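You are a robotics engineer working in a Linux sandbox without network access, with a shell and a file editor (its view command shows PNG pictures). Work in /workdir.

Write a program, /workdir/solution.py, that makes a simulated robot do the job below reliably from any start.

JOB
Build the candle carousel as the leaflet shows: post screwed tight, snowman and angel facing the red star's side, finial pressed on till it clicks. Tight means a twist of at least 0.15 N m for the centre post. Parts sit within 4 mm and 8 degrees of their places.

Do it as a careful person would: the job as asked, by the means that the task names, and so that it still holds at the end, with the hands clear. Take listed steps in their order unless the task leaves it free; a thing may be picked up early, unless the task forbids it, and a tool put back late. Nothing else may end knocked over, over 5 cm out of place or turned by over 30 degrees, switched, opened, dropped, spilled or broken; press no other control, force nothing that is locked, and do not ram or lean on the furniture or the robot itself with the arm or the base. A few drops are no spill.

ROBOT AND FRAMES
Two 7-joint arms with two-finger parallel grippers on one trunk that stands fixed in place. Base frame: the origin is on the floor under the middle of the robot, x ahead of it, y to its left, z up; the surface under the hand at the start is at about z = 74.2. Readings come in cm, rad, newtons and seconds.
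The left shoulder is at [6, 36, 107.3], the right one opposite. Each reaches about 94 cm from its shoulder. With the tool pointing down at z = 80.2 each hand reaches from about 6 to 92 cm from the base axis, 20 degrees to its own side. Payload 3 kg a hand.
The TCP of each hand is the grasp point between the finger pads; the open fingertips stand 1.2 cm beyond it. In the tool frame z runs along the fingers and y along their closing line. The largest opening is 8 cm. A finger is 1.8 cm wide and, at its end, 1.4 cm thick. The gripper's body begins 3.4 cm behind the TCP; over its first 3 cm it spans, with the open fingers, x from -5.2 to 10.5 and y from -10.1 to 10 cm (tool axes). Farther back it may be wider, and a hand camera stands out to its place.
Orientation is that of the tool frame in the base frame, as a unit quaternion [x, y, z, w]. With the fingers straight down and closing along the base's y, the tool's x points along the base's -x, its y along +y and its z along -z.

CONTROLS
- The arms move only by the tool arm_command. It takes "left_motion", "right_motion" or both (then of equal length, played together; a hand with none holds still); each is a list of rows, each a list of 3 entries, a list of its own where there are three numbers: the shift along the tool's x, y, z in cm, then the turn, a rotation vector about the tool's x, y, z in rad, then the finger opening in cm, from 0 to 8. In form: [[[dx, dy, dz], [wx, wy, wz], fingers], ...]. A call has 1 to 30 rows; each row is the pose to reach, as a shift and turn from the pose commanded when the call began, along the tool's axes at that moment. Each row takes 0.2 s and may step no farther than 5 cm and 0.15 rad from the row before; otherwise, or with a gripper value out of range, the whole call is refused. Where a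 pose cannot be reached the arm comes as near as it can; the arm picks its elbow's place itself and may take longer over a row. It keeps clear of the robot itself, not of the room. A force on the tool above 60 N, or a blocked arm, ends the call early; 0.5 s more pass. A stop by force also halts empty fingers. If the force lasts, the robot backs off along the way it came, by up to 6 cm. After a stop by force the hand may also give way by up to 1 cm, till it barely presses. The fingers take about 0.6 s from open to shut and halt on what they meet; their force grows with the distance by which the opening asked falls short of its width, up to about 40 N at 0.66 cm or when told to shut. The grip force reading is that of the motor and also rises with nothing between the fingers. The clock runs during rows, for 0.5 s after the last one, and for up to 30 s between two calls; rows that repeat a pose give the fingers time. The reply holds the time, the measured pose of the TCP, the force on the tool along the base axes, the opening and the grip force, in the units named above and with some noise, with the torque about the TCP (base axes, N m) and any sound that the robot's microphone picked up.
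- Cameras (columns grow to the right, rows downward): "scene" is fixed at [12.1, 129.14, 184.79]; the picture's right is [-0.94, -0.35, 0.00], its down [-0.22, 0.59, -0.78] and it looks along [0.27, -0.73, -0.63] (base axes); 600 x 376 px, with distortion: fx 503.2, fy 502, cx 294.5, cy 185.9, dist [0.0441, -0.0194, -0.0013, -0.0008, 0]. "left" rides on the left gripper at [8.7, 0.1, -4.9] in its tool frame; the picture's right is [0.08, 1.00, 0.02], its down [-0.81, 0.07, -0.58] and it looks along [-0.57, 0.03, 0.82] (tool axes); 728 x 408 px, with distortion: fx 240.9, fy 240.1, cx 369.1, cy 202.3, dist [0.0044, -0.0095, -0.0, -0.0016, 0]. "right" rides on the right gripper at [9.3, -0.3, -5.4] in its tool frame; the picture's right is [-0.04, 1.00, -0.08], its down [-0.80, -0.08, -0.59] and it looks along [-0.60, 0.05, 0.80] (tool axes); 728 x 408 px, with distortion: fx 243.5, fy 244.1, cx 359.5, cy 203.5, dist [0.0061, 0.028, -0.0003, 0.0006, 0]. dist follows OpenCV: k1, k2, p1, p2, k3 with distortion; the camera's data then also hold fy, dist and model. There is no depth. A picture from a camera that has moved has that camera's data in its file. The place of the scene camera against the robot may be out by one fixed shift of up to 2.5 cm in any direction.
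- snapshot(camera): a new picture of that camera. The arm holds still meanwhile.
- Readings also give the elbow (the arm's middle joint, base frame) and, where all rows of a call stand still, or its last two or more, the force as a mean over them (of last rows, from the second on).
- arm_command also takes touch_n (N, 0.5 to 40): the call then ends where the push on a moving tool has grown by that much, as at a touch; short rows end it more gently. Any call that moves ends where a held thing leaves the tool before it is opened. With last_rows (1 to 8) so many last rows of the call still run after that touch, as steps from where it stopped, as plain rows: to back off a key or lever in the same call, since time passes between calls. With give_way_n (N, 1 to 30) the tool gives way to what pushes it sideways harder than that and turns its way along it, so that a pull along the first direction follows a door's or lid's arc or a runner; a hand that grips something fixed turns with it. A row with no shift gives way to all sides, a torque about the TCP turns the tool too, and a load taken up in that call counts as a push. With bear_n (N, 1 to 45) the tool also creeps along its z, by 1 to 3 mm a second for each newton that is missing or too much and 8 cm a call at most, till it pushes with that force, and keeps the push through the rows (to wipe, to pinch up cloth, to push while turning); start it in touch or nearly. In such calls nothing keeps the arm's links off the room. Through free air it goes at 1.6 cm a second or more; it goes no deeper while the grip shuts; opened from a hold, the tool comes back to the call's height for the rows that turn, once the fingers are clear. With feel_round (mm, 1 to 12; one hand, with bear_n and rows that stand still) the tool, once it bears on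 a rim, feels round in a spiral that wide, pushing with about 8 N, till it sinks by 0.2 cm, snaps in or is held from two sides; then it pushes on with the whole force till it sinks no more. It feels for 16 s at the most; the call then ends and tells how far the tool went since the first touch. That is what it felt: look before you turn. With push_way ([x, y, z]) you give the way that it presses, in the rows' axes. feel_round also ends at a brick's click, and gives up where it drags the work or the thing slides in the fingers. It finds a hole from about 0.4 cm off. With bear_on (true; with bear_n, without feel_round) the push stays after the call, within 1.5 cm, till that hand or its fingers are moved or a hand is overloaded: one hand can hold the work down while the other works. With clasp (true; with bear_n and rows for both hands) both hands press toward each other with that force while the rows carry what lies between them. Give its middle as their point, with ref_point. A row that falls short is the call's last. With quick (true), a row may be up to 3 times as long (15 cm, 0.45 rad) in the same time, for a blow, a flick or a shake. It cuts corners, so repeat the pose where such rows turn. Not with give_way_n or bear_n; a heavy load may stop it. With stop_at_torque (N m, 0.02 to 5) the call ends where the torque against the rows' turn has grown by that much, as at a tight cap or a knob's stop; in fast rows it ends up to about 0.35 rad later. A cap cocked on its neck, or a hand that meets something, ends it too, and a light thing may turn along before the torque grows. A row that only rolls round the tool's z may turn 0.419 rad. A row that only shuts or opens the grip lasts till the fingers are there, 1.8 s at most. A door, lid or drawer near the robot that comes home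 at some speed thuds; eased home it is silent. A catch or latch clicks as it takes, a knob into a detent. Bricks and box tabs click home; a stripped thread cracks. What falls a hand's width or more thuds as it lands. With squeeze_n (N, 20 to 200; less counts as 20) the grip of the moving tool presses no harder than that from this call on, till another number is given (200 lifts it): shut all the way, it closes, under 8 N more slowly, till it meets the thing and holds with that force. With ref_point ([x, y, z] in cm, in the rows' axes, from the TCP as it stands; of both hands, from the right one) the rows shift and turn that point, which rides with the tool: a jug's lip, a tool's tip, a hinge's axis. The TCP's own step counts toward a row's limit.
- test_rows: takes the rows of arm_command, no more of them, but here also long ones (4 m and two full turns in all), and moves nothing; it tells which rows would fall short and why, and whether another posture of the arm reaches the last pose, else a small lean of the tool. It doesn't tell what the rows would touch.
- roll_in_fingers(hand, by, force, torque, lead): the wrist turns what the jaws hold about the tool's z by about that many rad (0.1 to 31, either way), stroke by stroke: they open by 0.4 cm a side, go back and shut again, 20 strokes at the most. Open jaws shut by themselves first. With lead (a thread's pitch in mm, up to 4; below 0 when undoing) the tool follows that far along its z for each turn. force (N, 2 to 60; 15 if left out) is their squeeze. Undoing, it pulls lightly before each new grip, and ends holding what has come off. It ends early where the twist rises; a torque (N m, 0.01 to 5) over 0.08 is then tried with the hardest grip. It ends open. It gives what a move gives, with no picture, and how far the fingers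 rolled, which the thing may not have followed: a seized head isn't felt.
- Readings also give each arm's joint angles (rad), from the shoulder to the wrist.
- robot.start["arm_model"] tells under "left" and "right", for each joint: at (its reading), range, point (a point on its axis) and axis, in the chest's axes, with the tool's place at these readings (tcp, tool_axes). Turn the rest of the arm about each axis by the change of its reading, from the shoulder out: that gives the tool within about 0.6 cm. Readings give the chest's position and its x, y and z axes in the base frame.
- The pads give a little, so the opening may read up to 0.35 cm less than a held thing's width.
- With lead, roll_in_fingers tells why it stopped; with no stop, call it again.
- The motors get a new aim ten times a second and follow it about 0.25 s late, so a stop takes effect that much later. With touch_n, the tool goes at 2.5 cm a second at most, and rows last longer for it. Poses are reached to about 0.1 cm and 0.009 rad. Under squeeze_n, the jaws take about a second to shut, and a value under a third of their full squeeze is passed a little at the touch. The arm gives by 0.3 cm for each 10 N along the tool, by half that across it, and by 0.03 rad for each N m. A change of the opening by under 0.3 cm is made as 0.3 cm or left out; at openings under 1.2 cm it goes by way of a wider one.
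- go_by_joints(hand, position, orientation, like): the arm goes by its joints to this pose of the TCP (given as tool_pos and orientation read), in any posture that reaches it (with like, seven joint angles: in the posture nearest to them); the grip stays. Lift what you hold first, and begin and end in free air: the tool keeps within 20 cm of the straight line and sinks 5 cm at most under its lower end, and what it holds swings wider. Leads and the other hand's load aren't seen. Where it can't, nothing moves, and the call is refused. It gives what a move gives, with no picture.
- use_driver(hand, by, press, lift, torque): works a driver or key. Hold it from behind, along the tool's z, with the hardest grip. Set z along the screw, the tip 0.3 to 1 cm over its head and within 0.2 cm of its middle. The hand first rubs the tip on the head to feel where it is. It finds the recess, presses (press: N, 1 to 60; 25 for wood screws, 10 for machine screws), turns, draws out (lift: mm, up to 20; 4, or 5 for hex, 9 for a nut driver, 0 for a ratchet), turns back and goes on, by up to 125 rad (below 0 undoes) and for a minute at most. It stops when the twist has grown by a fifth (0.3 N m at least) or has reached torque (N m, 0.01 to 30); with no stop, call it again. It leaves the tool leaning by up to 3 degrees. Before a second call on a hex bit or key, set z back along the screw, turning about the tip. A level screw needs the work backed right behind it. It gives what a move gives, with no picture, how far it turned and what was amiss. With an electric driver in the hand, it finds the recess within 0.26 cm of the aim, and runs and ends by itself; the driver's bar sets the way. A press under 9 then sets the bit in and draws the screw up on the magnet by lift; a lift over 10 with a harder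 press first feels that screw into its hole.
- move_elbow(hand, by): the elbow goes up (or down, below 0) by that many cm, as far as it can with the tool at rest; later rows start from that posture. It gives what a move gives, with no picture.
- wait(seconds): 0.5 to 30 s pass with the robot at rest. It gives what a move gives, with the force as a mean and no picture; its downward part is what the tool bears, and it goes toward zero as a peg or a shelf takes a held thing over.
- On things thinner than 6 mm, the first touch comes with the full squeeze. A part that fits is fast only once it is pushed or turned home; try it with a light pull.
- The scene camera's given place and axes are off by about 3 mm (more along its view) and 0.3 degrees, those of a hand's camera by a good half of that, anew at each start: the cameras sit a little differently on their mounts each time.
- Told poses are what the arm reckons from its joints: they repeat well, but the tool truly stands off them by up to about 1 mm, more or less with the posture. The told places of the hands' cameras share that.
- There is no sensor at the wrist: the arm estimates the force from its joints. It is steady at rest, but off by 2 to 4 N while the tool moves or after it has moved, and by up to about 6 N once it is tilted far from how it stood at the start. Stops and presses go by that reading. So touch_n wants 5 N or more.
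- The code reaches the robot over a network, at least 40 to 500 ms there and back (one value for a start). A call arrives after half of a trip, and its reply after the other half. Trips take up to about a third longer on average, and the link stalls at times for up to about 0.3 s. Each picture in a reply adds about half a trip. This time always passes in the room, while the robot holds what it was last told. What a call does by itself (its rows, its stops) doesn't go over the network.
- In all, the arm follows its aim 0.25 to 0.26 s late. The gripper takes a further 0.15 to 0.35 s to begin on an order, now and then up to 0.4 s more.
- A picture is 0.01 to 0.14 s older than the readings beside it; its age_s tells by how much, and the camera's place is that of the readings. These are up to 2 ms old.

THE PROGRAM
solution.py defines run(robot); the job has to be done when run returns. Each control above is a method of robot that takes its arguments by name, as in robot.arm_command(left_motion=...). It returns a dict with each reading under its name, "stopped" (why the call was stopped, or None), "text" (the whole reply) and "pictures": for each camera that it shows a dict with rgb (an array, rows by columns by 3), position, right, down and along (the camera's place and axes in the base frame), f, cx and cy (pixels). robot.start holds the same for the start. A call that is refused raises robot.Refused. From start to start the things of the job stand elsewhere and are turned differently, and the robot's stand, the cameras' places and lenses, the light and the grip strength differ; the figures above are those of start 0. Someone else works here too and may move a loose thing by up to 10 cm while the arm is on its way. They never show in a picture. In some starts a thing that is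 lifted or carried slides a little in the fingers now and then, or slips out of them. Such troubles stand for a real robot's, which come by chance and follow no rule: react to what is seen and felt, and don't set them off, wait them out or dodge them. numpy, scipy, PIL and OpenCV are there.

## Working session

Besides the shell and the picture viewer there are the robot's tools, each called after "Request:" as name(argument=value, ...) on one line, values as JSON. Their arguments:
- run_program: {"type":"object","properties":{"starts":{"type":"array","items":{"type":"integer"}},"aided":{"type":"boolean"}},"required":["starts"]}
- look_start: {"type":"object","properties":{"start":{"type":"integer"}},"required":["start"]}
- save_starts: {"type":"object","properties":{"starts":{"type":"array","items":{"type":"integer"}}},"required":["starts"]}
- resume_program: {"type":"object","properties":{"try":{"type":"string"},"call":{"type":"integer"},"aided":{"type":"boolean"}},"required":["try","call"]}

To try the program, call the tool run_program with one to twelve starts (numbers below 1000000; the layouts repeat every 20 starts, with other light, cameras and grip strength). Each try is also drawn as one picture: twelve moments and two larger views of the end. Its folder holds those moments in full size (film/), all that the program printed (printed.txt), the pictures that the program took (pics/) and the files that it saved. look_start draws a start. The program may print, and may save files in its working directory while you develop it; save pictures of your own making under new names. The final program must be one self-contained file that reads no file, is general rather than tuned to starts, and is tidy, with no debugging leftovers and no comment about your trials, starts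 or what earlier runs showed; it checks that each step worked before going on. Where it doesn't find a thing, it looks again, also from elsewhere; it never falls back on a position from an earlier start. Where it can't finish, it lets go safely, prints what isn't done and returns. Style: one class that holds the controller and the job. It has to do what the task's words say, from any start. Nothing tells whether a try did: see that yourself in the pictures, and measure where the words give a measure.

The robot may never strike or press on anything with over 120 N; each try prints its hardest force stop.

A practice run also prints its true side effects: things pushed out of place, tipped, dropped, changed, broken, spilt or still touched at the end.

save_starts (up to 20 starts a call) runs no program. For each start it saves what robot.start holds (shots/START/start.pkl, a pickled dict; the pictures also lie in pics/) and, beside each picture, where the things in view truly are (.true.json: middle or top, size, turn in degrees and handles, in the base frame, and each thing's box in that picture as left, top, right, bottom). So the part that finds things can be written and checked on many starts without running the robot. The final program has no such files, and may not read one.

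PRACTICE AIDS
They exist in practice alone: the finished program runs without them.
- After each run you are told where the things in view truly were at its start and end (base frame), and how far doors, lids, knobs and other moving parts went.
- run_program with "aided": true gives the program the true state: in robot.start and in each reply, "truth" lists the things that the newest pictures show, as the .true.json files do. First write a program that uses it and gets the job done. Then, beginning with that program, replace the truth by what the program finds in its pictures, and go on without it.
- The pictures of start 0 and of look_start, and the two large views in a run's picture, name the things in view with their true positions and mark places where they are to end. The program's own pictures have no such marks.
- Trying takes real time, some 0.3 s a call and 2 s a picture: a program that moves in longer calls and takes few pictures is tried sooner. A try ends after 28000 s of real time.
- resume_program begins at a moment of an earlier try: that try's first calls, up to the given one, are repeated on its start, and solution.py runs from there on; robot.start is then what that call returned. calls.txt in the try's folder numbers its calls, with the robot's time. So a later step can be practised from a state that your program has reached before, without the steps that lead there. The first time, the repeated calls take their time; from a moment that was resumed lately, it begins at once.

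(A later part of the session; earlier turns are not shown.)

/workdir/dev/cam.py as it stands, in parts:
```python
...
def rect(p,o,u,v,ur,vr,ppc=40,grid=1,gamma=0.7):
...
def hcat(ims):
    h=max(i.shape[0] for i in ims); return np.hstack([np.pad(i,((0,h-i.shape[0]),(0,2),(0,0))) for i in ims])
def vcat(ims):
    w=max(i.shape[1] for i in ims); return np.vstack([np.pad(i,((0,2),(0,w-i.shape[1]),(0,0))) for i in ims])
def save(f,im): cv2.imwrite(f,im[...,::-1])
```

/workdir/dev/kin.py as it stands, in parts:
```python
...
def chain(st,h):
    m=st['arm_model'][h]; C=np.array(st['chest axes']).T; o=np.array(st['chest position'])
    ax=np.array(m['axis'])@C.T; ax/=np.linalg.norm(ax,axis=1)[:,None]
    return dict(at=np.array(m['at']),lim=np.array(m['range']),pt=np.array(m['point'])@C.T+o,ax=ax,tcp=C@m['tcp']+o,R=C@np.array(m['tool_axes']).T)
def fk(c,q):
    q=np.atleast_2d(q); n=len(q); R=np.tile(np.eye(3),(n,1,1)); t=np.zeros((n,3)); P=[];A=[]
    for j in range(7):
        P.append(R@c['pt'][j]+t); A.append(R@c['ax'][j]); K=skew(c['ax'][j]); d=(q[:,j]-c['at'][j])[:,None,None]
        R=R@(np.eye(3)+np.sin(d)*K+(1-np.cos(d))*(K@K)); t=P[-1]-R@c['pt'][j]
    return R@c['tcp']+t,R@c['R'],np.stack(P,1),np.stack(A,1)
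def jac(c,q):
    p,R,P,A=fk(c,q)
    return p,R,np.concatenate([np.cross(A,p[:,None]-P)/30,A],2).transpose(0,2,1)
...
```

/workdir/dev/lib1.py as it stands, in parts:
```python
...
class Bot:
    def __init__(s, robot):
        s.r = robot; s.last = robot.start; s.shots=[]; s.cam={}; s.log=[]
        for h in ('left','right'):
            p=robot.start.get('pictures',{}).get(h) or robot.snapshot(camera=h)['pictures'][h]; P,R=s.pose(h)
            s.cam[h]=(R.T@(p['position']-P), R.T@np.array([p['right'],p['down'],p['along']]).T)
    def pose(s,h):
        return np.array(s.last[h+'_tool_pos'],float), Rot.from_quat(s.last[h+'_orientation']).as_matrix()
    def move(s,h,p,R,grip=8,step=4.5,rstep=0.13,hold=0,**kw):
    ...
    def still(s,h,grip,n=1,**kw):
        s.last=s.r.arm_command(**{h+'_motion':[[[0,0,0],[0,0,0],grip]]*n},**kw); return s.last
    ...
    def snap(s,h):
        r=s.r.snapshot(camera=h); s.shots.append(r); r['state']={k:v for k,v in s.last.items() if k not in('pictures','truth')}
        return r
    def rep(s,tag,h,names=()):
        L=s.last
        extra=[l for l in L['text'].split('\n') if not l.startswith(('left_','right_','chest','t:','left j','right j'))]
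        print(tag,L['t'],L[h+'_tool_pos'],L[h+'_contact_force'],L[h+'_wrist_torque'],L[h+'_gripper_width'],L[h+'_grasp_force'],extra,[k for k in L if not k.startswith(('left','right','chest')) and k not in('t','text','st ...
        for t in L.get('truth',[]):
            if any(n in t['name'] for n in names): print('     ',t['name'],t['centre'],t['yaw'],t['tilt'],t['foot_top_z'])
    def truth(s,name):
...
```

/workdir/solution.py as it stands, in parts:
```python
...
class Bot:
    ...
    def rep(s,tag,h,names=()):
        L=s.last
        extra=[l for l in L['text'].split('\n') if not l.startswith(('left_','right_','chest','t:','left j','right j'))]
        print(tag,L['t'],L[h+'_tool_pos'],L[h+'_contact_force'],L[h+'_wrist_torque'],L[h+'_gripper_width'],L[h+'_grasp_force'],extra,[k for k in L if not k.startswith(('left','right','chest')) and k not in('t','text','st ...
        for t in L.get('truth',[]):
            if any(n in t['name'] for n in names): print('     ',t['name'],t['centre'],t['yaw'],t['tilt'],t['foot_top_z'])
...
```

```bash
cd /workdir/dev; cat > data.py <<'E'
import json,pickle
def truth(s):
    th={}
    for c in ('scene','left','right'):
        for t in json.load(open(f'/workdir/shots/{s}/pics/000_{c}.true.json'))['things']:
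            th[(t['name'],tuple(t['centre']))]=t
    return [th[k] for k in sorted(th)]
def start(s): return pickle.load(open(f'/workdir/shots/{s}/start.pkl','rb'))
E
python3 - <<'E'
from cam import *; from data import *
for s in (0,20,5,25):
    print(s,[(t['name'].split()[-1],t['centre'],t['yaw'],t['tilt']) for t in truth(s) if 'candle' not in t['name']], [t['size'] for t in truth(s) if 'base' in t['name']])
for s in range(20,40): print(s,[(t['name'].split()[-1],t['tilt']) for t in truth(s) if t['tilt']>0],[t['size'][0] for t in truth(s) if 'base' in t['name']],end='; ')
ims=[]
for s in range(20):
    st=start(s); zt=[t for t in truth(s) if 'base' in t['name']][0]['foot_top_z'][0]
    im=rect(st['pictures']['scene'],[0,0,zt],[0,-1,0],[1,0,0],(-70,70),(10,115),ppc=2.7,grid=10,gamma=0.8); cv2.putText(im,str(s),(30,40),0,0.8,(255,255,255),2); ims.append(im)
save('/tmp/a.png',vcat([hcat(ims[i:i+5]) for i in range(0,20,5)]))
E
```

```text
0 [('finial', [56.0, 38.9, 76.1], 26.0, 85), ('base', [65.9, 4.7, 76.1], -100.0, 0), ('post', [56.2, 29.8, 84.3], 106.0, 0), ('board', [66.0, 34.3, 75.6], -95.0, 0), ('wheel', [69.8, 34.0, 76.5], -68.0, 0), ('angel', [61.6, -29.7, 75.4], -11.0, 93), ('snowman', [61.7, -16.5, 78.3], 113.0, 0), ('tree', [68.4, -14.1, 78.5], -25.0, 0)] [[19.2, 19.2, 3.8]]
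20 [('finial', [56.0, 38.8, 76.1], 26.0, 85), ('base', [65.9, 4.7, 76.1], -100.0, 0), ('post', [56.2, 29.8, 84.3], 106.0, 0), ('board', [66.0, 34.3, 75.6], -95.0, 0), ('wheel', [69.9, 33.9, 76.5], -68.0, 0), ('angel', [61.3, -31.3, 75.4], -11.0, 93), ('snowman', [61.7, -16.5, 78.3], 113.0, 0), ('tree', [68.4, -14.1, 78.5], -25.0, 0)] [[19.2, 19.2, 3.8]]
5 [('finial', [58.3, 28.9, 75.3], 81.0, 85), ('base', [70.7, -2.0, 75.3], -93.0, 0), ('leaflet', [94.9, 0.6, 86.0], -102.0, 0), ('post', [59.0, 23.2, 84.0], -149.0, 0), ('board', [70.1, 26.3, 74.8], -104.0, 0), ('wheel', [74.0, 25.4, 75.7], -16.0, 0), ('angel', [65.6, -17.0, 77.4], -7.0, 0), ('snowman', [78.8, -14.4, 74.9], 102.0, 90), ('tree', [53.1, -15.0, 77.8], 47.0, 0)] [[20.4, 20.4, 4.0]]
25 [('finial', [58.3, 28.9, 75.3], 81.0, 85), ('base', [70.7, -2.0, 75.3], -93.0, 0), ('leaflet', [94.9, 0.6, 86.0], -102.0, 0), ('post', [59.0, 23.3, 84.0], -149.0, 0), ('board', [70.1, 26.3, 74.8], -104.0, 0), ('wheel', [74.0, 25.4, 75.7], -16.0, 0), ('angel', [65.6, -17.0, 77.4], -7.0, 0), ('snowman', [80.3, -15.6, 75.9], 88.0, 67), ('tree', [53.1, -15.0, 77.8], 47.0, 0)] [[20.4, 20.4, 4.0]]
20 [('finial', 85), ('angel', 93)] [19.2]; 21 [('finial', 85)] [19.3]; 22 [('finial', 85), ('angel', 68)] [18.8]; 23 [('finial', 85)] [18.7]; 24 [('finial', 85)] [19.6]; 25 [('finial', 85), ('snowman', 67)] [20.4]; 26 [('finial', 85)] [19.0]; 27 [('finial', 85)] [20.7]; 28 [('finial', 85)] [20.0]; 29 [('finial', 85)] [21.6]; 30 [('finial', 85)] [21.5]; 31 [('finial', 85)] [19.1]; 32 [('finial', 85)] [19.5]; 33 [('finial', 85)] [21.5]; 34 [('finial', 85)] [21.4]; 35 [('finial', 85)] [20.7]; 36 [('finial', 85)] [20.4]; 37 [('finial', 125), ('tree', 99)] [19.1]; 38 [('finial', 85)] [19.4]; 39 [('finial', 85)] [20.0]; 
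```

View /tmp/a.png

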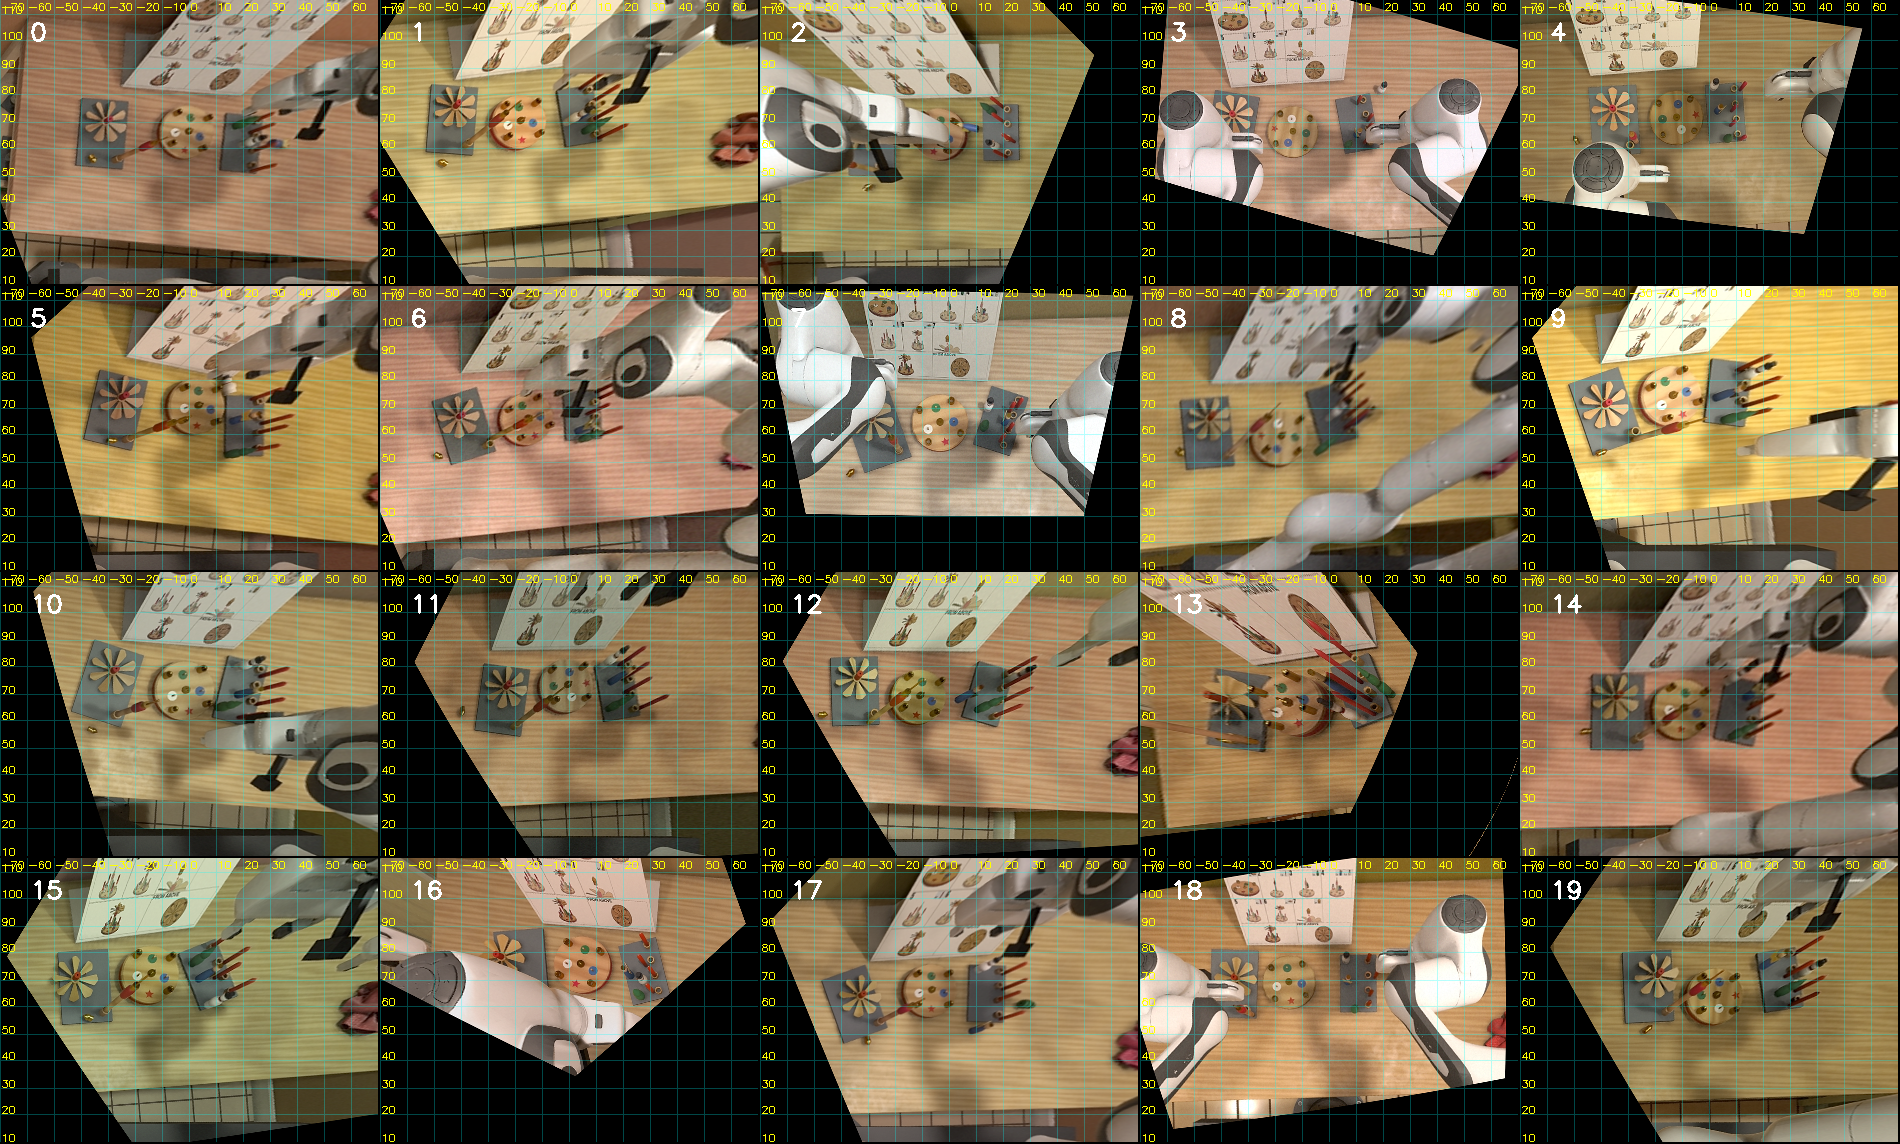

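```bash
cd /workdir/dev; cat >> kin.py <<'E'
DOWN=np.diag([-1.,1,-1])
def ori(yaw,tilt=0,side=0): return Rot.from_euler('ZYX',[yaw,-tilt,side],degrees=True).as_matrix()@DOWN
def posture(c,sg,p,R,it=50):
    p=np.atleast_2d(p).astype(float); R=R.reshape(-1,3,3); n=len(p)
    w=p-20.7*R[:,:,2]-c['pt'][0]; az=np.arctan2(w[:,1],w[:,0])
    tw=np.arctan2(-R[:,1,0]-R[:,0,1],R[:,1,1]-R[:,0,0])
    q=np.tile([0,0.2,0,2.0,0,0.9,0],(n,1)); q[:,0]=-sg*az; q[:,6]=(sg*(tw-az)+np.pi*1.25)%(2*np.pi)-np.pi*1.25
    lo,hi=c['lim'].T
    for i in range(it):
        p0,R0,J=jac(c,q); e=np.hstack([(p-p0)/30,Rot.from_matrix(R@R0.transpose(0,2,1)).as_rotvec()])
        z=(-q*[0,0,.25,0,.03,0,0]+0.8*((lo+0.5-q).clip(0)-(q-hi+0.5).clip(0)))*(i<it-6)
        dq=z+(J.transpose(0,2,1)@np.linalg.solve(J@J.transpose(0,2,1)+1e-3*np.eye(6),(e-(J@z[...,None])[...,0])[...,None]))[...,0]
        dq*=np.minimum(1,0.3/np.abs(dq).max(1,keepdims=True).clip(1e-9))
        q=q+dq; q[:,3]=q[:,3].clip(0.55)
    return q,np.linalg.norm(e,axis=1),np.minimum(q-lo,hi-q)
E
python3 - <<'E'
from kin import *
import time
st=pickle.load(open('../shots/15/start.pkl','rb')); c=chain(st,'left')
yaws=list(range(-210,61,30))
for P in ([40,0,81],[52,0,81],[45,15,81],[45,-12,81],[55,40,76]):
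    print(P,'azimuth of tool z',yaws)
    for flip in (0,1):
      for tilt in (20,45,70):
        R=np.array([ori(y,tilt)@np.diag([-1,-1,1] if flip else [1,1,1]) for y in yaws])
        q,e,m=posture(c,1,np.tile(P,(len(yaws),1)),R)
        print('  flip',flip,'tilt',tilt,' '.join(('%5.2f(j%d)'%(a.min(),a.argmin()+1) if b<1e-3 else '    --   ') for a,b in zip(m,e)))
t=time.time(); posture(c,1,np.tile(P,(500,1)),np.tile(R[0],(500,1,1))); print(time.time()-t)
E
```

```text
[40, 0, 81] azimuth of tool z [-210, -180, -150, -120, -90, -60, -30, 0, 30, 60]
  flip 0 tilt 20  0.69(j7)  0.83(j4)  0.73(j4)  0.65(j4)  0.61(j4)  0.43(j6)  0.44(j6)  0.38(j7)  0.34(j7)  0.27(j7)
  flip 0 tilt 45  0.65(j7)  0.89(j7)  0.91(j4)  0.71(j4)  0.62(j4) -0.26(j6) -0.23(j6) -0.52(j7)  0.46(j7)  0.28(j7)
  flip 0 tilt 70  0.67(j7)  0.83(j2)  0.94(j7)  0.80(j4)  0.57(j4) -0.52(j6) -0.30(j5) -0.20(j7)  0.26(j7)  0.09(j7)
  flip 1 tilt 20  0.89(j4)  0.83(j4)  0.73(j4)  0.65(j4)  0.61(j4)  0.43(j6)  0.44(j6)  0.61(j4)  0.66(j4)  0.75(j4)
  flip 1 tilt 45  1.03(j2)  1.10(j2)  0.91(j4)  0.71(j4)  0.62(j4) -0.28(j6) -0.23(j6)  0.62(j4)  0.73(j4)  0.93(j4)
  flip 1 tilt 70  0.69(j2)  0.83(j2)  1.00(j2)  0.80(j4)  0.57(j4) -0.82(j6)  0.17(j5)  0.59(j4)  0.83(j4)  0.98(j2)
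[52, 0, 81] azimuth of tool z [-210, -180, -150, -120, -90, -60, -30, 0, 30, 60]
  flip 0 tilt 20  0.60(j7)  0.96(j7)  1.09(j4)  0.97(j4)  0.87(j4)  0.64(j6)  0.57(j6)  0.71(j7)  0.40(j7)  0.27(j7)
  flip 0 tilt 45  0.60(j7)  0.84(j2)  0.99(j2)  1.06(j4)  0.90(j4)  0.01(j6) -0.11(j6) -0.30(j7)  0.44(j7)  0.24(j7)
  flip 0 tilt 70     --     0.38(j2)  0.74(j2)  0.96(j2)  0.89(j7)  0.31(j5) -0.56(j6) -0.14(j7)  0.24(j2)  0.07(j7)
  flip 1 tilt 20  1.07(j2)  1.10(j2)  1.09(j4)  0.93(j7)  0.55(j7)  0.43(j7)  0.57(j6)  0.79(j6)  0.92(j4)  1.03(j4)
  flip 1 tilt 45  0.74(j2)  0.84(j2)  0.99(j2)  1.06(j4)  0.90(j4) -0.03(j6) -0.11(j6)  0.88(j4)  0.96(j4)  1.05(j2)
  flip 1 tilt 70     --     0.38(j2)  0.74(j2)  0.96(j2)  0.89(j4) -0.48(j6) -0.56(j6)  0.71(j5)  1.03(j4)  0.85(j2)
[45, 15, 81] azimuth of tool z [-210, -180, -150, -120, -90, -60, -30, 0, 30, 60]
  flip 0 tilt 20  0.49(j7)  0.68(j4)  0.62(j4)  0.54(j4)  0.48(j4)  0.50(j4)  0.29(j4)  0.42(j6)  0.32(j7)  0.36(j7)
  flip 0 tilt 45  0.50(j7)  0.72(j7)  0.86(j4)  0.66(j4)  0.51(j4)  0.46(j4) -0.45(j6)  0.19(j7) -0.61(j7)  0.43(j7)
  flip 0 tilt 70  0.50(j7)  0.72(j7)  0.84(j7)  0.82(j4)  0.56(j4)  0.36(j4) -0.87(j6) -0.15(j5) -0.85(j7)  0.23(j7)
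  flip 1 tilt 20  0.71(j4)  0.68(j4)  0.62(j4)  0.54(j4)  0.48(j4)  0.39(j4)  0.29(j4)  0.51(j4)  0.48(j4)  0.53(j4)
  flip 1 tilt 45  1.08(j4)  1.02(j4)  0.86(j4)  0.66(j4)  0.51(j4)  0.46(j4) -0.45(j6)  0.46(j4)  0.50(j4)  0.64(j4)
  flip 1 tilt 70  0.83(j2)  0.88(j2)  1.00(j2)  0.82(j4)  0.56(j4)  0.36(j4) -1.09(j6)  0.35(j4)  0.53(j4)  0.79(j4)
[45, -12, 81] azimuth of tool z [-210, -180, -150, -120, -90, -60, -30, 0, 30, 60]
  flip 0 tilt 20  0.77(j7)  1.03(j2)  1.09(j2)  1.05(j4)  0.84(j6)  0.64(j6)  0.69(j6)  0.57(j7)  0.36(j7)  0.19(j7)
  flip 0 tilt 45  0.62(j2)  0.79(j2)  0.97(j2)  1.09(j4)  0.99(j4) -0.03(j6)  0.07(j6)  0.55(j7)  0.32(j7)  0.11(j7)
  flip 0 tilt 70     --     0.35(j2)  0.76(j2)  0.97(j2)  0.75(j5) -0.49(j6) -0.22(j6) -0.48(j7)  0.15(j7) -0.07(j7)
  flip 1 tilt 20  0.99(j2)  1.03(j2)  1.08(j7)  0.71(j7)  0.26(j7)  0.47(j7)  0.69(j6)  0.95(j6)  1.09(j4)  1.07(j2)
  flip 1 tilt 45  0.62(j2)  0.79(j2)  0.97(j2)  1.09(j4)  0.99(j4) -0.03(j6)  0.07(j6)  1.00(j4)  1.05(j2)  0.90(j2)
  flip 1 tilt 70     --     0.35(j2)  0.76(j2)  0.97(j2)  0.75(j5) -0.60(j6) -0.22(j6)  0.99(j4)  0.90(j2)  0.65(j2)
[55, 40, 76] azimuth of tool z [-210, -180, -150, -120, -90, -60, -30, 0, 30, 60]
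  flip 0 tilt 20  0.31(j7)  0.48(j7)  0.76(j7)  0.82(j4)  0.74(j4)  0.69(j4)  0.42(j6)  0.29(j6)  0.36(j6)  0.49(j7)
  flip 0 tilt 45  0.33(j7)  0.48(j7)  0.71(j7)  0.90(j7)  0.88(j4)  0.73(j4)  0.63(j5) -0.41(j6) -0.16(j6) -0.62(j7)
  flip 0 tilt 70  0.32(j7)  0.48(j7)  0.62(j2)  0.77(j2)  0.88(j7)  0.74(j7)  0.56(j7) -0.70(j6) -0.20(j5) -0.35(j7)
  flip 1 tilt 20  0.87(j4)  0.91(j4)  0.89(j4)  0.82(j4)  0.74(j4)  0.69(j4)  0.44(j6)  0.29(j6)  0.36(j6)  0.68(j4)
  flip 1 tilt 45  0.97(j2)  0.92(j2)  0.95(j2)  1.03(j2)  0.88(j4)  0.73(j4)  0.63(j5) -0.41(j6) -0.16(j6)  0.70(j4)
  flip 1 tilt 70  0.66(j2)  0.56(j2)  0.62(j2)  0.77(j2)  0.93(j2)  0.79(j4)  0.59(j4) -0.97(j6)  0.40(j5)  0.72(j4)
0.10905718803405762
```

```bash
cd /workdir; cat dev/lib1.py > dev/lib2.py; cat dev/kin.py >> dev/lib2.py; python3 - <<'E' >> dev/lib2.py
import pickle
st=pickle.load(open('shots/15/start.pkl','rb'))
print('MODEL=',{k:st[k] for k in ('arm_model','chest axes','chest position')})
E
cat >> dev/lib2.py <<'E'
def goj(s,h,p,R):
    c=chain(MODEL,h); q,e,m=posture(c,1 if h=='left' else -1,p,R)
    if e[0]>1e-3 or m.min()<0.05: print('BAD posture',p,e,m)
    t=s.last['t']; q0=np.array(s.last[h+'_joint angles'])
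    s.last=s.r.go_by_joints(hand=h,position=list(map(float,p)),orientation=Rot.from_matrix(R).as_quat().tolist(),like=q[0].tolist())
    print('goj dt %.1f dq %.2f'%(s.last['t']-t,abs(q[0]-q0).max()),'err',np.abs(np.array(s.last[h+'_joint angles'])-q[0]).max().round(3),s.pose(h)[0]-p,s.last['stopped'],[l for l in s.last['text'].split('\n') if not l.startswith(('left_','right_','chest','t:','left j','right j'))])
Bot.goj=goj
FLIP=np.diag([-1.,-1,1])
E
cat dev/lib2.py > solution.py; cat >> solution.py <<'E'
def run(robot):
    print('arm_model' in robot.start)
    b=Bot(robot); h='left'
    b.snap(h); c=np.array(b.truth('post')['centre']); zt=73.8
    g=np.array([c[0],c[1],zt+10.0])
    yaw=-90; tilt=70
    R=ori(yaw,tilt)
    b.goj(h,g-R[:,2]*12+[0,0,18],R)
    b.move(h,g-R[:,2]*7,R,5); b.snap(h)
    b.move(h,g,R,5,step=1); print(b.last['left_joint angles'])
    def line(tag):
        L=b.last; T={t['name']:t for t in L['truth']}
        print(tag,yaw,L[h+'_contact_force'],L[h+'_wrist_torque'],L[h+'_grasp_force'],T['centre post']['yaw'],T['carousel base']['yaw'],(T['centre post']['yaw']-T['carousel base']['yaw']+180)%360-180,[l for l in L['text'].split('\n') if not l.startswith(('left_','right_','chest','t:','left j'))])
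    def turn(deg,grip=0,**kw):
        P,R=b.pose(h); w=R.T@[0,0,np.radians(deg)]; n=int(abs(deg)/1.7)+1
        rows=[[[0,0,0],(w*k/n).tolist(),grip] for k in range(1,n+1)]
        b.last=robot.arm_command(left_motion=rows+[rows[-1]]*3,**kw)
    for k in range(5):
        yaw-=5; turn(-5,5); line('air')
    yaw=-90; turn(25,5); line('air')
    b.still(h,0,squeeze_n=20); line('grip')
    for k in range(6):
        yaw-=5; turn(-5); line('turn')
    P,R=b.pose(h); b.last=robot.arm_command(left_motion=[[(R.T@[0,0,-0.25]).tolist(),[0,0,0],0]]*3); line('press')
    for k in range(4):
        yaw-=5; turn(-5); line('turn p')
    b.still(h,0,squeeze_n=200); line('hard')
    for k in range(3):
        yaw-=5; turn(-5); line('turn h')
    P,R=b.pose(h); b.last=robot.arm_command(left_motion=[[(R.T@[0,0,-0.35]).tolist(),[0,0,0],0]]*3); line('press')
    for k in range(7):
        yaw-=5; turn(-5); line('turn h')
    b.still(h,5); line('open')
    b.save()
E
```

```text
(no output)
```

Request:
resume_program(try="runs/004_start15", call=33, aided=true)

```text
start 15: the program ran to its end; ended at 258 s after 38 calls; force stops 0; side effects: the hand isn't clear of cc base; picture: runs/007_start15/film.png
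truly, at the start (base frame, cm): carousel base middle [70.6, 15.1, 75.8], turned -95.0 degrees; fan wheel middle [69.3, 42.0, 76.2], turned 132.0 degrees; wooden tree middle [75.3, -1.3, 78.3], turned -33.0 degrees; wooden snowman middle [60.1, -7.1, 78.1], turned 92.0 degrees; wooden angel middle [69.6, -3.8, 77.9], turned 145.0 degrees; thin candle middle [64.6, -14.0, 78.3], turned 16.0 degrees; thin candle middle [69.9, -9.3, 78.3], turned 96.0 degrees; thin candle middle [74.9, -12.1, 78.3], turned 149.0 degrees; thin candle middle [80.7, -7.7, 78.3], turned 94.0 degrees; centre post middle [57.4, 31.5, 84.5], turned 57.0 degrees; brass finial middle [55.2, 37.5, 75.8], turned -110.0 degrees; candle board middle [71.3, -7.5, 74.9], turned -69.0 degrees; fan board middle [67.1, 37.8, 75.3], turned -87.0 degrees
truly, at the end (base frame, cm): carousel base middle [45.7, 8.7, 75.8], turned -161.0 degrees; fan wheel middle [69.3, 42.0, 76.2], turned 132.0 degrees; wooden tree middle [75.3, -1.3, 78.3], turned -33.0 degrees; wooden snowman middle [60.1, -7.1, 78.1], turned 92.0 degrees; wooden angel middle [69.6, -3.8, 77.9], turned 145.0 degrees; thin candle middle [64.6, -14.0, 78.3], turned 16.0 degrees; thin candle middle [69.9, -9.3, 78.3], turned 96.0 degrees; thin candle middle [74.9, -12.1, 78.3], turned 149.0 degrees; thin candle middle [80.7, -7.7, 78.3], turned 94.0 degrees; centre post middle [45.7, 8.7, 86.5], turned 157.0 degrees; brass finial middle [55.6, 37.4, 75.8], turned -40.0 degrees; candle board middle [71.3, -7.5, 74.9], turned -69.0 degrees; fan board middle [67.1, 37.8, 75.3], turned -87.0 degrees
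True
goj dt 6.9 dq 3.09 err 0.003 [-0.05  0.    0.01] None []
[0.145, 0.394, 0.14, 2.456, 1.717, 1.091, -2.84]
air -95 [0.4, 0.0, 5.6] [0.4, 0.16, -0.06] 0.1 -117.0 -93.0 -24.0 []
air -100 [-1.2, 1.7, 6.1] [0.45, 0.19, 0.3] 0.0 -118.0 -93.0 -25.0 []
air -105 [0.3, 0.3, 2.8] [0.33, 0.05, 0.07] 0.1 -118.0 -93.0 -25.0 []
air -110 [-0.1, 1.1, 5.9] [0.45, 0.09, 0.16] 0.1 -119.0 -94.0 -25.0 []
air -115 [-0.4, 1.6, 4.6] [0.48, -0.01, 0.16] 0.0 -119.0 -94.0 -25.0 []
air -90 [2.4, 0.7, 3.1] [-0.02, 0.17, -0.22] 0.1 -118.0 -93.0 -25.0 []
grip -90 [1.4, 0.5, 4.8] [0.05, 0.2, -0.12] 19.1 -119.0 -94.0 -25.0 []
turn -95 [-0.5, 0.1, 7.6] [0.32, 0.18, -0.21] 18.3 -123.0 -96.0 -27.0 []
turn -100 [0.4, 0.6, 2.7] [0.18, 0.08, 0.13] 19.0 -128.0 -101.0 -27.0 []
turn -105 [-1.7, 1.1, 1.5] [0.32, 0.02, 0.29] 18.3 -133.0 -106.0 -27.0 []
turn -110 [-2.1, 0.3, 2.2] [0.43, 0.08, 0.37] 18.7 -138.0 -110.0 -28.0 []
turn -115 [-0.2, -1.3, 1.9] [0.52, 0.2, 0.26] 18.9 -143.0 -115.0 -28.0 []
turn -120 [0.7, -0.1, 2.8] [0.49, 0.07, 0.24] 18.5 -148.0 -120.0 -28.0 []
press -120 [-1.3, 0.8, 12.7] [0.59, 0.11, 0.24] 18.3 -148.0 -120.0 -28.0 []
turn p -125 [-1.5, -1.2, 10.8] [0.38, -0.02, 0.43] 19.1 -152.0 -122.0 -30.0 []
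turn p -130 [-3.7, -1.0, 8.4] [0.43, -0.03, 0.13] 18.4 -157.0 -123.0 -34.0 []
turn p -135 [-1.7, -1.3, 9.0] [0.31, -0.24, 0.05] 18.9 -161.0 -125.0 -36.0 []
turn p -140 [-2.9, -2.0, 10.7] [0.57, -0.54, 0.12] 19.7 -165.0 -127.0 -38.0 []
hard -140 [-3.3, -1.9, 11.1] [0.53, -0.68, 0.29] 39.9 -165.0 -127.0 -38.0 []
turn h -145 [0.0, 1.0, 12.0] [0.68, -0.51, 0.28] 40.5 -170.0 -132.0 -38.0 []
turn h -150 [-1.4, -0.5, 11.0] [0.62, -0.51, 0.36] 39.5 -174.0 -136.0 -38.0 []
turn h -155 [0.5, 0.0, 9.9] [0.66, -0.36, 0.36] 40.6 -180.0 -141.0 -39.0 []
press -155 [-1.7, 2.7, 20.1] [0.71, -0.37, 0.37] 39.9 -180.0 -141.0 -39.0 []
turn h -160 [0.6, 0.9, 18.3] [0.42, -0.57, 0.07] 40.3 175.0 -144.0 -41.0 []
turn h -165 [-3.4, 1.0, 18.8] [0.55, -0.6, 0.23] 39.6 171.0 -146.0 -43.0 []
turn h -170 [-1.7, 1.5, 19.1] [0.63, -0.65, 0.66] 40.0 169.0 -148.0 -43.0 []
turn h -175 [0.0, 3.3, 18.1] [0.62, -0.42, 0.45] 39.5 165.0 -152.0 -43.0 []
turn h -180 [-1.1, 5.0, 18.5] [0.43, -0.54, 0.48] 40.3 163.0 -154.0 -43.0 []
turn h -185 [1.6, 3.4, 17.9] [0.22, -0.43, 0.38] 40.1 160.0 -157.0 -43.0 []
turn h -190 [0.6, 1.9, 17.1] [0.32, -0.6, 0.54] 40.3 157.0 -161.0 -42.0 []
open -190 [-1.1, -0.4, -0.7] [-0.09, -0.13, 0.06] 0.0 157.0 -161.0 -42.0 []
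```

```bash
cd /workdir; cat runs/006*/printed.txt | head -4
```

```text
cat: 'runs/006*/printed.txt': No such file or directory
```

```bash
cd /workdir; cat dev/lib2.py > solution.py; cat >> solution.py <<'E'
def run(robot):
    b=Bot(robot); h='left'
    b.snap(h); c=np.array(b.truth('post')['centre']); zt=73.8
    g=np.array([c[0],c[1],zt+14.8])
    yaw=-90; tilt=80
    R=ori(yaw,tilt)@FLIP
    R=ori(yaw,tilt)
    b.goj(h,g-R[:,2]*12+[0,0,14],R)
    b.move(h,g-R[:,2]*7,R,5); b.snap(h)
    b.move(h,g,R,5,step=1); print(b.last['left_joint angles'])
    def line(tag):
        L=b.last; T={t['name']:t for t in L['truth']}; R=b.pose(h)[1]
        print(tag,'%.1f'%np.degrees(np.arctan2(R[1,2],R[0,2])),L[h+'_contact_force'],L[h+'_wrist_torque'],T['centre post']['yaw'],T['carousel base']['yaw'],(T['centre post']['yaw']-T['carousel base']['yaw']+180)%360-180,[l[:90] for l in L['text'].split('\n') if not l.startswith(('left_','right_','chest','t:','left j'))] or '')
    def turn(deg,grip=0,hold=3,**kw):
        P,R=b.pose(h); w=R.T@[0,0,np.radians(deg)]; n=int(abs(deg)/1.7)+1
        rows=[[[0,0,0],(w*k/n).tolist(),grip] for k in range(1,n+1)]
        b.last=robot.arm_command(left_motion=rows+[rows[-1]]*hold,**kw)
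    for dz in (0,0,0.12,0.25,0.4,0.6,0.8,1.0,1.0,1.0):
        c=[t for t in b.last['truth'] if 'post' in t['name']][0]['centre']; g[:2]=c[:2]
        b.move(h,g,ori(yaw,tilt),4,hold=2)
        b.still(h,0)
        P,R=b.pose(h); b.last=robot.arm_command(left_motion=[[(R.T@[0,0,-dz]).tolist(),[0,0,0],0]]*3)
        turn(-25); line('turned %.2f'%dz)
        b.still(h,4,6); line('   open    ')
    b.save()
E
```

```text
(no output)
```

Request:
resume_program(try="runs/004_start15", call=33, aided=true)

```text
start 15: the program ran to its end; ended at 320 s after 57 calls; force stops 0; side effects: the hand isn't clear of cc post; picture: runs/008_start15/film.png
truly, at the start (base frame, cm): carousel base middle [70.6, 15.1, 75.8], turned -95.0 degrees; fan wheel middle [69.3, 42.0, 76.2], turned 132.0 degrees; wooden tree middle [75.3, -1.3, 78.3], turned -33.0 degrees; wooden snowman middle [60.1, -7.1, 78.1], turned 92.0 degrees; wooden angel middle [69.6, -3.8, 77.9], turned 145.0 degrees; thin candle middle [64.6, -14.0, 78.3], turned 16.0 degrees; thin candle middle [69.9, -9.3, 78.3], turned 96.0 degrees; thin candle middle [74.9, -12.1, 78.3], turned 149.0 degrees; thin candle middle [80.7, -7.7, 78.3], turned 94.0 degrees; centre post middle [57.4, 31.5, 84.5], turned 57.0 degrees; brass finial middle [55.2, 37.5, 75.8], turned -110.0 degrees; candle board middle [71.3, -7.5, 74.9], turned -69.0 degrees; fan board middle [67.1, 37.8, 75.3], turned -87.0 degrees
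truly, at the end (base frame, cm): carousel base middle [45.6, 8.7, 75.8], turned 154.0 degrees; fan wheel middle [69.3, 42.0, 76.2], turned 132.0 degrees; wooden tree middle [75.3, -1.3, 78.3], turned -33.0 degrees; wooden snowman middle [60.1, -7.1, 78.1], turned 92.0 degrees; wooden angel middle [69.6, -3.8, 77.9], turned 145.0 degrees; thin candle middle [64.6, -14.0, 78.3], turned 16.0 degrees; thin candle middle [69.9, -9.3, 78.3], turned 96.0 degrees; thin candle middle [74.9, -12.1, 78.3], turned 149.0 degrees; thin candle middle [80.7, -7.7, 78.3], turned 94.0 degrees; centre post middle [45.6, 8.7, 86.5], turned 111.0 degrees; brass finial middle [55.6, 37.4, 75.8], turned -40.0 degrees; candle board middle [71.3, -7.5, 74.9], turned -69.0 degrees; fan board middle [67.1, 37.8, 75.3], turned -87.0 degrees
goj dt 6.9 dq 3.23 err 0.045 [ 0.01 -0.01  0.07] None []
[0.072, 0.339, 0.152, 2.487, 1.707, 1.286, -2.826]
turned 0.00 -114.8 [2.0, -0.4, 1.1] [0.05, 0.13, 0.17] -141.0 -98.0 -43.0 
   open     -115.4 [1.4, 0.5, 1.4] [0.05, 0.2, -0.04] -141.0 -99.0 -42.0 
turned 0.00 -114.5 [0.9, -1.2, -0.1] [-0.19, 0.18, 0.03] -166.0 -123.0 -43.0 
   open     -114.9 [1.5, -1.1, -0.3] [-0.21, 0.2, -0.12] -166.0 -123.0 -43.0 
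turned 0.12 -114.3 [0.7, -0.3, 5.6] [0.06, 0.03, 0.3] 171.0 -146.0 -43.0 
   open     -114.3 [0.4, -0.2, 1.4] [0.08, 0.06, 0.06] 171.0 -146.0 -43.0 
turned 0.25 -114.9 [0.1, -0.7, 5.6] [-0.11, 0.28, 0.29] 148.0 -169.0 -43.0 
   open     -114.9 [0.4, 0.3, 0.8] [0.05, 0.05, -0.01] 148.0 -169.0 -43.0 
turned 0.40 -114.3 [0.5, -1.0, 13.6] [-0.05, 0.46, 0.56] 127.0 170.0 -43.0 
   open     -114.3 [0.8, -1.4, 2.1] [0.08, 0.12, -0.07] 127.0 170.0 -43.0 
SHORT [45.7  8.6 88.6] [45.59  8.66 88.21]
turned 0.60 -115.5 [0.8, 0.1, 18.7] [0.26, -0.04, 0.42] 113.0 156.0 -43.0 
   open     -115.3 [0.9, -0.6, 3.0] [0.16, -0.14, -0.17] 113.0 156.0 -43.0 
SHORT [45.7  8.6 88.6] [45.63  8.63 88.12]
turned 0.80 -114.8 [-2.5, 0.3, 21.0] [0.05, 0.04, 0.52] 112.0 155.0 -43.0 
   open     -114.8 [0.2, -0.8, 0.5] [-0.13, -0.01, 0.09] 112.0 155.0 -43.0 
SHORT [45.6  8.6 88.6] [45.59  8.73 88.  ]
turned 1.00 -115.4 [-4.7, 0.1, 20.5] [-0.12, -0.08, 0.48] 112.0 155.0 -43.0 
   open     -115.4 [-0.6, -0.8, -0.1] [-0.03, 0.05, -0.08] 112.0 155.0 -43.0 
SHORT [45.6  8.6 88.6] [45.64  8.7  87.96]
turned 1.00 -114.9 [-4.8, 2.3, 25.1] [0.18, -0.07, 0.66] 112.0 154.0 -42.0 
   open     -114.9 [0.8, 0.4, 2.0] [0.1, -0.02, 0.09] 112.0 155.0 -43.0 
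SHORT [45.6  8.7 88.6] [45.57  8.86 87.98]
turned 1.00 -114.6 [-2.6, 1.6, 25.3] [-0.01, -0.15, 0.73] 111.0 154.0 -43.0 
   open     -114.5 [0.3, -0.7, 1.9] [0.0, 0.14, 0.01] 111.0 154.0 -43.0
```

```bash
cd /workdir; tail -2 runs/008_start15/calls.txt; cat dev/lib2.py > solution.py; cat >> solution.py <<'E'
def run(robot):
    b=Bot(robot); zt=73.8
    P,R=b.pose('left'); b.move('left',P-R[:,2]*8,R); b.move('left',P-R[:,2]*8+[0,0,18],R)
    b.goj('left',[40,45,108],ori(0))
    h='right'
    def look(h,tgt,yaw,tilt,dist,first=False):
        R=ori(yaw,tilt); cp,cR=b.cam[h]; p=np.array(tgt)-R@cR[:,2]*dist-R@cp
        if first: b.goj(h,p+[0,0,6],R)
        b.move(h,p,R); b.snap(h)
    for name,c,top,dst,dz in (('snowman',(60.1,-7.1),81.5,(48,-22),0.3),('angel',(69.6,-3.8),81.1,(48,-22),0.5),('tree',(75.3,-1.3),81.9,(48,-22),2.4)):
        b.goj(h,[c[0],c[1],top+10],ori(0))
        b.move(h,[c[0],c[1],top+3],ori(0),grip=4.5)
        b.move(h,[c[0],c[1],top-dz],ori(0),grip=4.5,step=1)
        b.still(h,0,squeeze_n=20); b.snap(h); b.rep('grip',h,[name])
        b.move(h,[c[0],c[1],top+10],ori(0),grip=0,step=2); b.rep('lift',h,[name])
        b.goj(h,[45,-8,110],ori(90,85))
        b.goj('left',[45,25,116],ori(-90,55)); b.look('left',[45,-4,110],-90,55,13)
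        b.move('left',[45,25,116],ori(-90,55))
        b.goj(h,[*dst,top+20],ori(0))
        b.move(h,[*dst,top-dz-0.9],ori(0),grip=0,step=2); b.rep('set',h,[name])
        b.still(h,8)
        b.move(h,[*dst,top+6],ori(0))
        if name!='tree':
            for k,yaw in enumerate((-80,-30,20,70,120,170,215)):
                look(h,[*dst,zt+3.5],yaw,25 if yaw in(20,) else 35,13,k==0)
        else: look(h,[*dst,zt+3.5],100,40,14,True)
        P,R=b.pose(h); b.move(h,P+[0,0,8],R)
        b.goj(h,[*dst,top+8],ori(0)); c=b.truth(name)['centre']; print(b.truth(name))
        if name=='tree': break
        b.move(h,[c[0],c[1],top-dz-0.9],ori(0),grip=4.5,step=1.5); b.still(h,0)
        d2=(40,-35) if name=='snowman' else (52,-37)
        b.move(h,[c[0],c[1],top+1],ori(0),0); b.move(h,[*d2,top+1],ori(0),0); b.move(h,[*d2,top-dz-0.9],ori(0),0,step=1); b.still(h,6); b.move(h,[*d2,top+10],ori(0),6)
    look(h,[64.6,-14,78.3],20,30,14,True)
    P,R=b.pose(h); b.move(h,P+[0,0,8],R)
    b.goj(h,[40,-35,100],ori(0)); b.snap(h)
    h='left'
    b.goj(h,[45,48,108],ori(0))
    look(h,[55.6,37.4,75.8],-90,-20,13,True)
    P,R=b.pose(h); b.move(h,P+[0,3,20],R)
    look(h,[69.3,42,76.5],-110,40,14,True)
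    look(h,[69.3,42,76.5],-110,-10,16)
    P,R=b.pose(h); b.move(h,P+[0,0,20],R)
    b.goj(h,[45,48,108],ori(0))
    b.save()
E
sed -i 's/look(h,\[55.6,37.4,75.8\],-90,-20,13,True)/b.goj(h,[52,46,100],ori(-80,15)); look(h,[55.6,37.4,75.8],-80,15,13)/' solution.py
```

```text
89 316.8 s arm_command
90 319.7 s arm_command
```

Request:
resume_program(try="runs/008_start15", call=90, aided=true)

```text
start 15: the program crashed; ended at 338 s after 12 calls; force stops 0; side effects: cc snowman is still touched; picture: runs/009_start15/film.png
truly, at the start (base frame, cm): carousel base middle [70.6, 15.1, 75.8], turned -95.0 degrees; fan wheel middle [69.3, 42.0, 76.2], turned 132.0 degrees; wooden tree middle [75.3, -1.3, 78.3], turned -33.0 degrees; wooden snowman middle [60.1, -7.1, 78.1], turned 92.0 degrees; wooden angel middle [69.6, -3.8, 77.9], turned 145.0 degrees; thin candle middle [64.6, -14.0, 78.3], turned 16.0 degrees; thin candle middle [69.9, -9.3, 78.3], turned 96.0 degrees; thin candle middle [74.9, -12.1, 78.3], turned 149.0 degrees; thin candle middle [80.7, -7.7, 78.3], turned 94.0 degrees; centre post middle [57.4, 31.5, 84.5], turned 57.0 degrees; brass finial middle [55.2, 37.5, 75.8], turned -110.0 degrees; candle board middle [71.3, -7.5, 74.9], turned -69.0 degrees; fan board middle [67.1, 37.8, 75.3], turned -87.0 degrees
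truly, at the end (base frame, cm): carousel base middle [45.6, 8.7, 75.8], turned 154.0 degrees; fan wheel middle [69.3, 42.0, 76.2], turned 132.0 degrees; wooden tree middle [75.3, -1.3, 78.3], turned -33.0 degrees; wooden snowman middle [59.9, -7.1, 88.5], turned 93.0 degrees; wooden angel middle [69.6, -3.8, 77.9], turned 145.0 degrees; thin candle middle [64.6, -14.0, 78.3], turned 16.0 degrees; thin candle middle [69.9, -9.3, 78.3], turned 96.0 degrees; thin candle middle [74.9, -12.1, 78.3], turned 149.0 degrees; centre post middle [45.6, 8.7, 86.5], turned 111.0 degrees; brass finial middle [55.6, 37.4, 75.8], turned -40.0 degrees; candle board middle [71.3, -7.5, 74.9], turned -69.0 degrees; fan board middle [67.1, 37.8, 75.3], turned -87.0 degrees
SHORT [48.94 15.98 88.98] [49.04 15.9  88.31]
goj dt 3.9 dq 2.14 err 0.009 [ 0.04 -0.02  0.03] None []
goj dt 2.7 dq 1.03 err 0.009 [ 0.04  0.08 -0.03] None []
grip 335.0 [60.16, -7.12, 81.17] [0.1, 1.4, -0.3] [-0.16, 0.09, 0.24] 2.26 18.4 [] []
      wooden snowman [60.1, -7.1, 78.1] 92.0 0 [74.7, 81.5]
lift 337.3 [59.99, -7.1, 91.46] [-0.3, 2.6, -2.8] [-0.25, -0.09, -0.01] 2.26 19.1 [] []
      wooden snowman [59.9, -7.1, 88.4] 93.0 1 [85.0, 91.9]
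Traceback (most recent call last):
  File "solution.py", line 126, in run
    b.goj(h,[45,-8,110],ori(90,85))
    ~~~~~^^^^^^^^^^^^^^^^^^^^^^^^^^
  File "solution.py", line 107, in goj
    s.last=s.r.go_by_joints(hand=h,position=list(map(float,p)),orientation=Rot.from_matrix(R).as_quat().tolist(),like=q[0].tolist())
           ~~~~~~~~~~~~~~~~^^^^^^^^^^^^^^^^^^^^^^^^^^^^^^^^^^^^^^^^^^^^^^^^^^^^^^^^^^^^^^^^^^^^^^^^^^^^^^^^^^^^^^^^^^^^^^^^^^^^^^^^^
Refused: it found no way there; nothing moved
```

```bash
cd /workdir/dev; python3 - <<'E'
from kin import *
st=pickle.load(open('../shots/15/start.pkl','rb')); c=chain(st,'right')
q0,e,m=posture(c,-1,[60,-7.1,91.5],ori(0)); q1,e,m=posture(c,-1,[45,-8,110],ori(90,85)); print(q0,q1,e,m)
p,R,P,A=fk(c,np.linspace(q0[0],q1[0],6)); print(p)
E
cd ..; sed -i 's/b.goj(h,\[45,-8,110\],ori(90,85))/b.goj(h,[52,-18,108],ori(60,0)); b.goj(h,[52,-8,110],ori(110,85))/; s/b.look(.left.,\[45,-4,110\],-90,55,13)/b.look("left",[50,-2.5,109.5],-70,55,13)/' solution.py; sed -i "s/^    P,R=b.pose('left'); b.move('left',P-R\[:,2\]\*8,R); /    print(b.last['text']); P,R=b.pose('left'); print(b.move('left',P-R[:,2]*8,R)['text']); /" solution.py
```

```text
[[ 0.49  0.38 -0.    1.97  0.    0.79  0.49]] [[ 0.26 -0.22 -0.02  2.59  1.68  1.34 -2.37]] [0.] [[2.6  1.51 2.84 0.45 1.18 1.78 1.27]]
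[[ 60.    -7.1   91.5 ]
 [ 55.06  -8.98  93.1 ]
 [ 50.49  -9.12  95.68]
 [ 47.1   -8.27  99.45]
 [ 45.3   -7.52 104.35]
 [ 45.    -8.   110.  ]]
```

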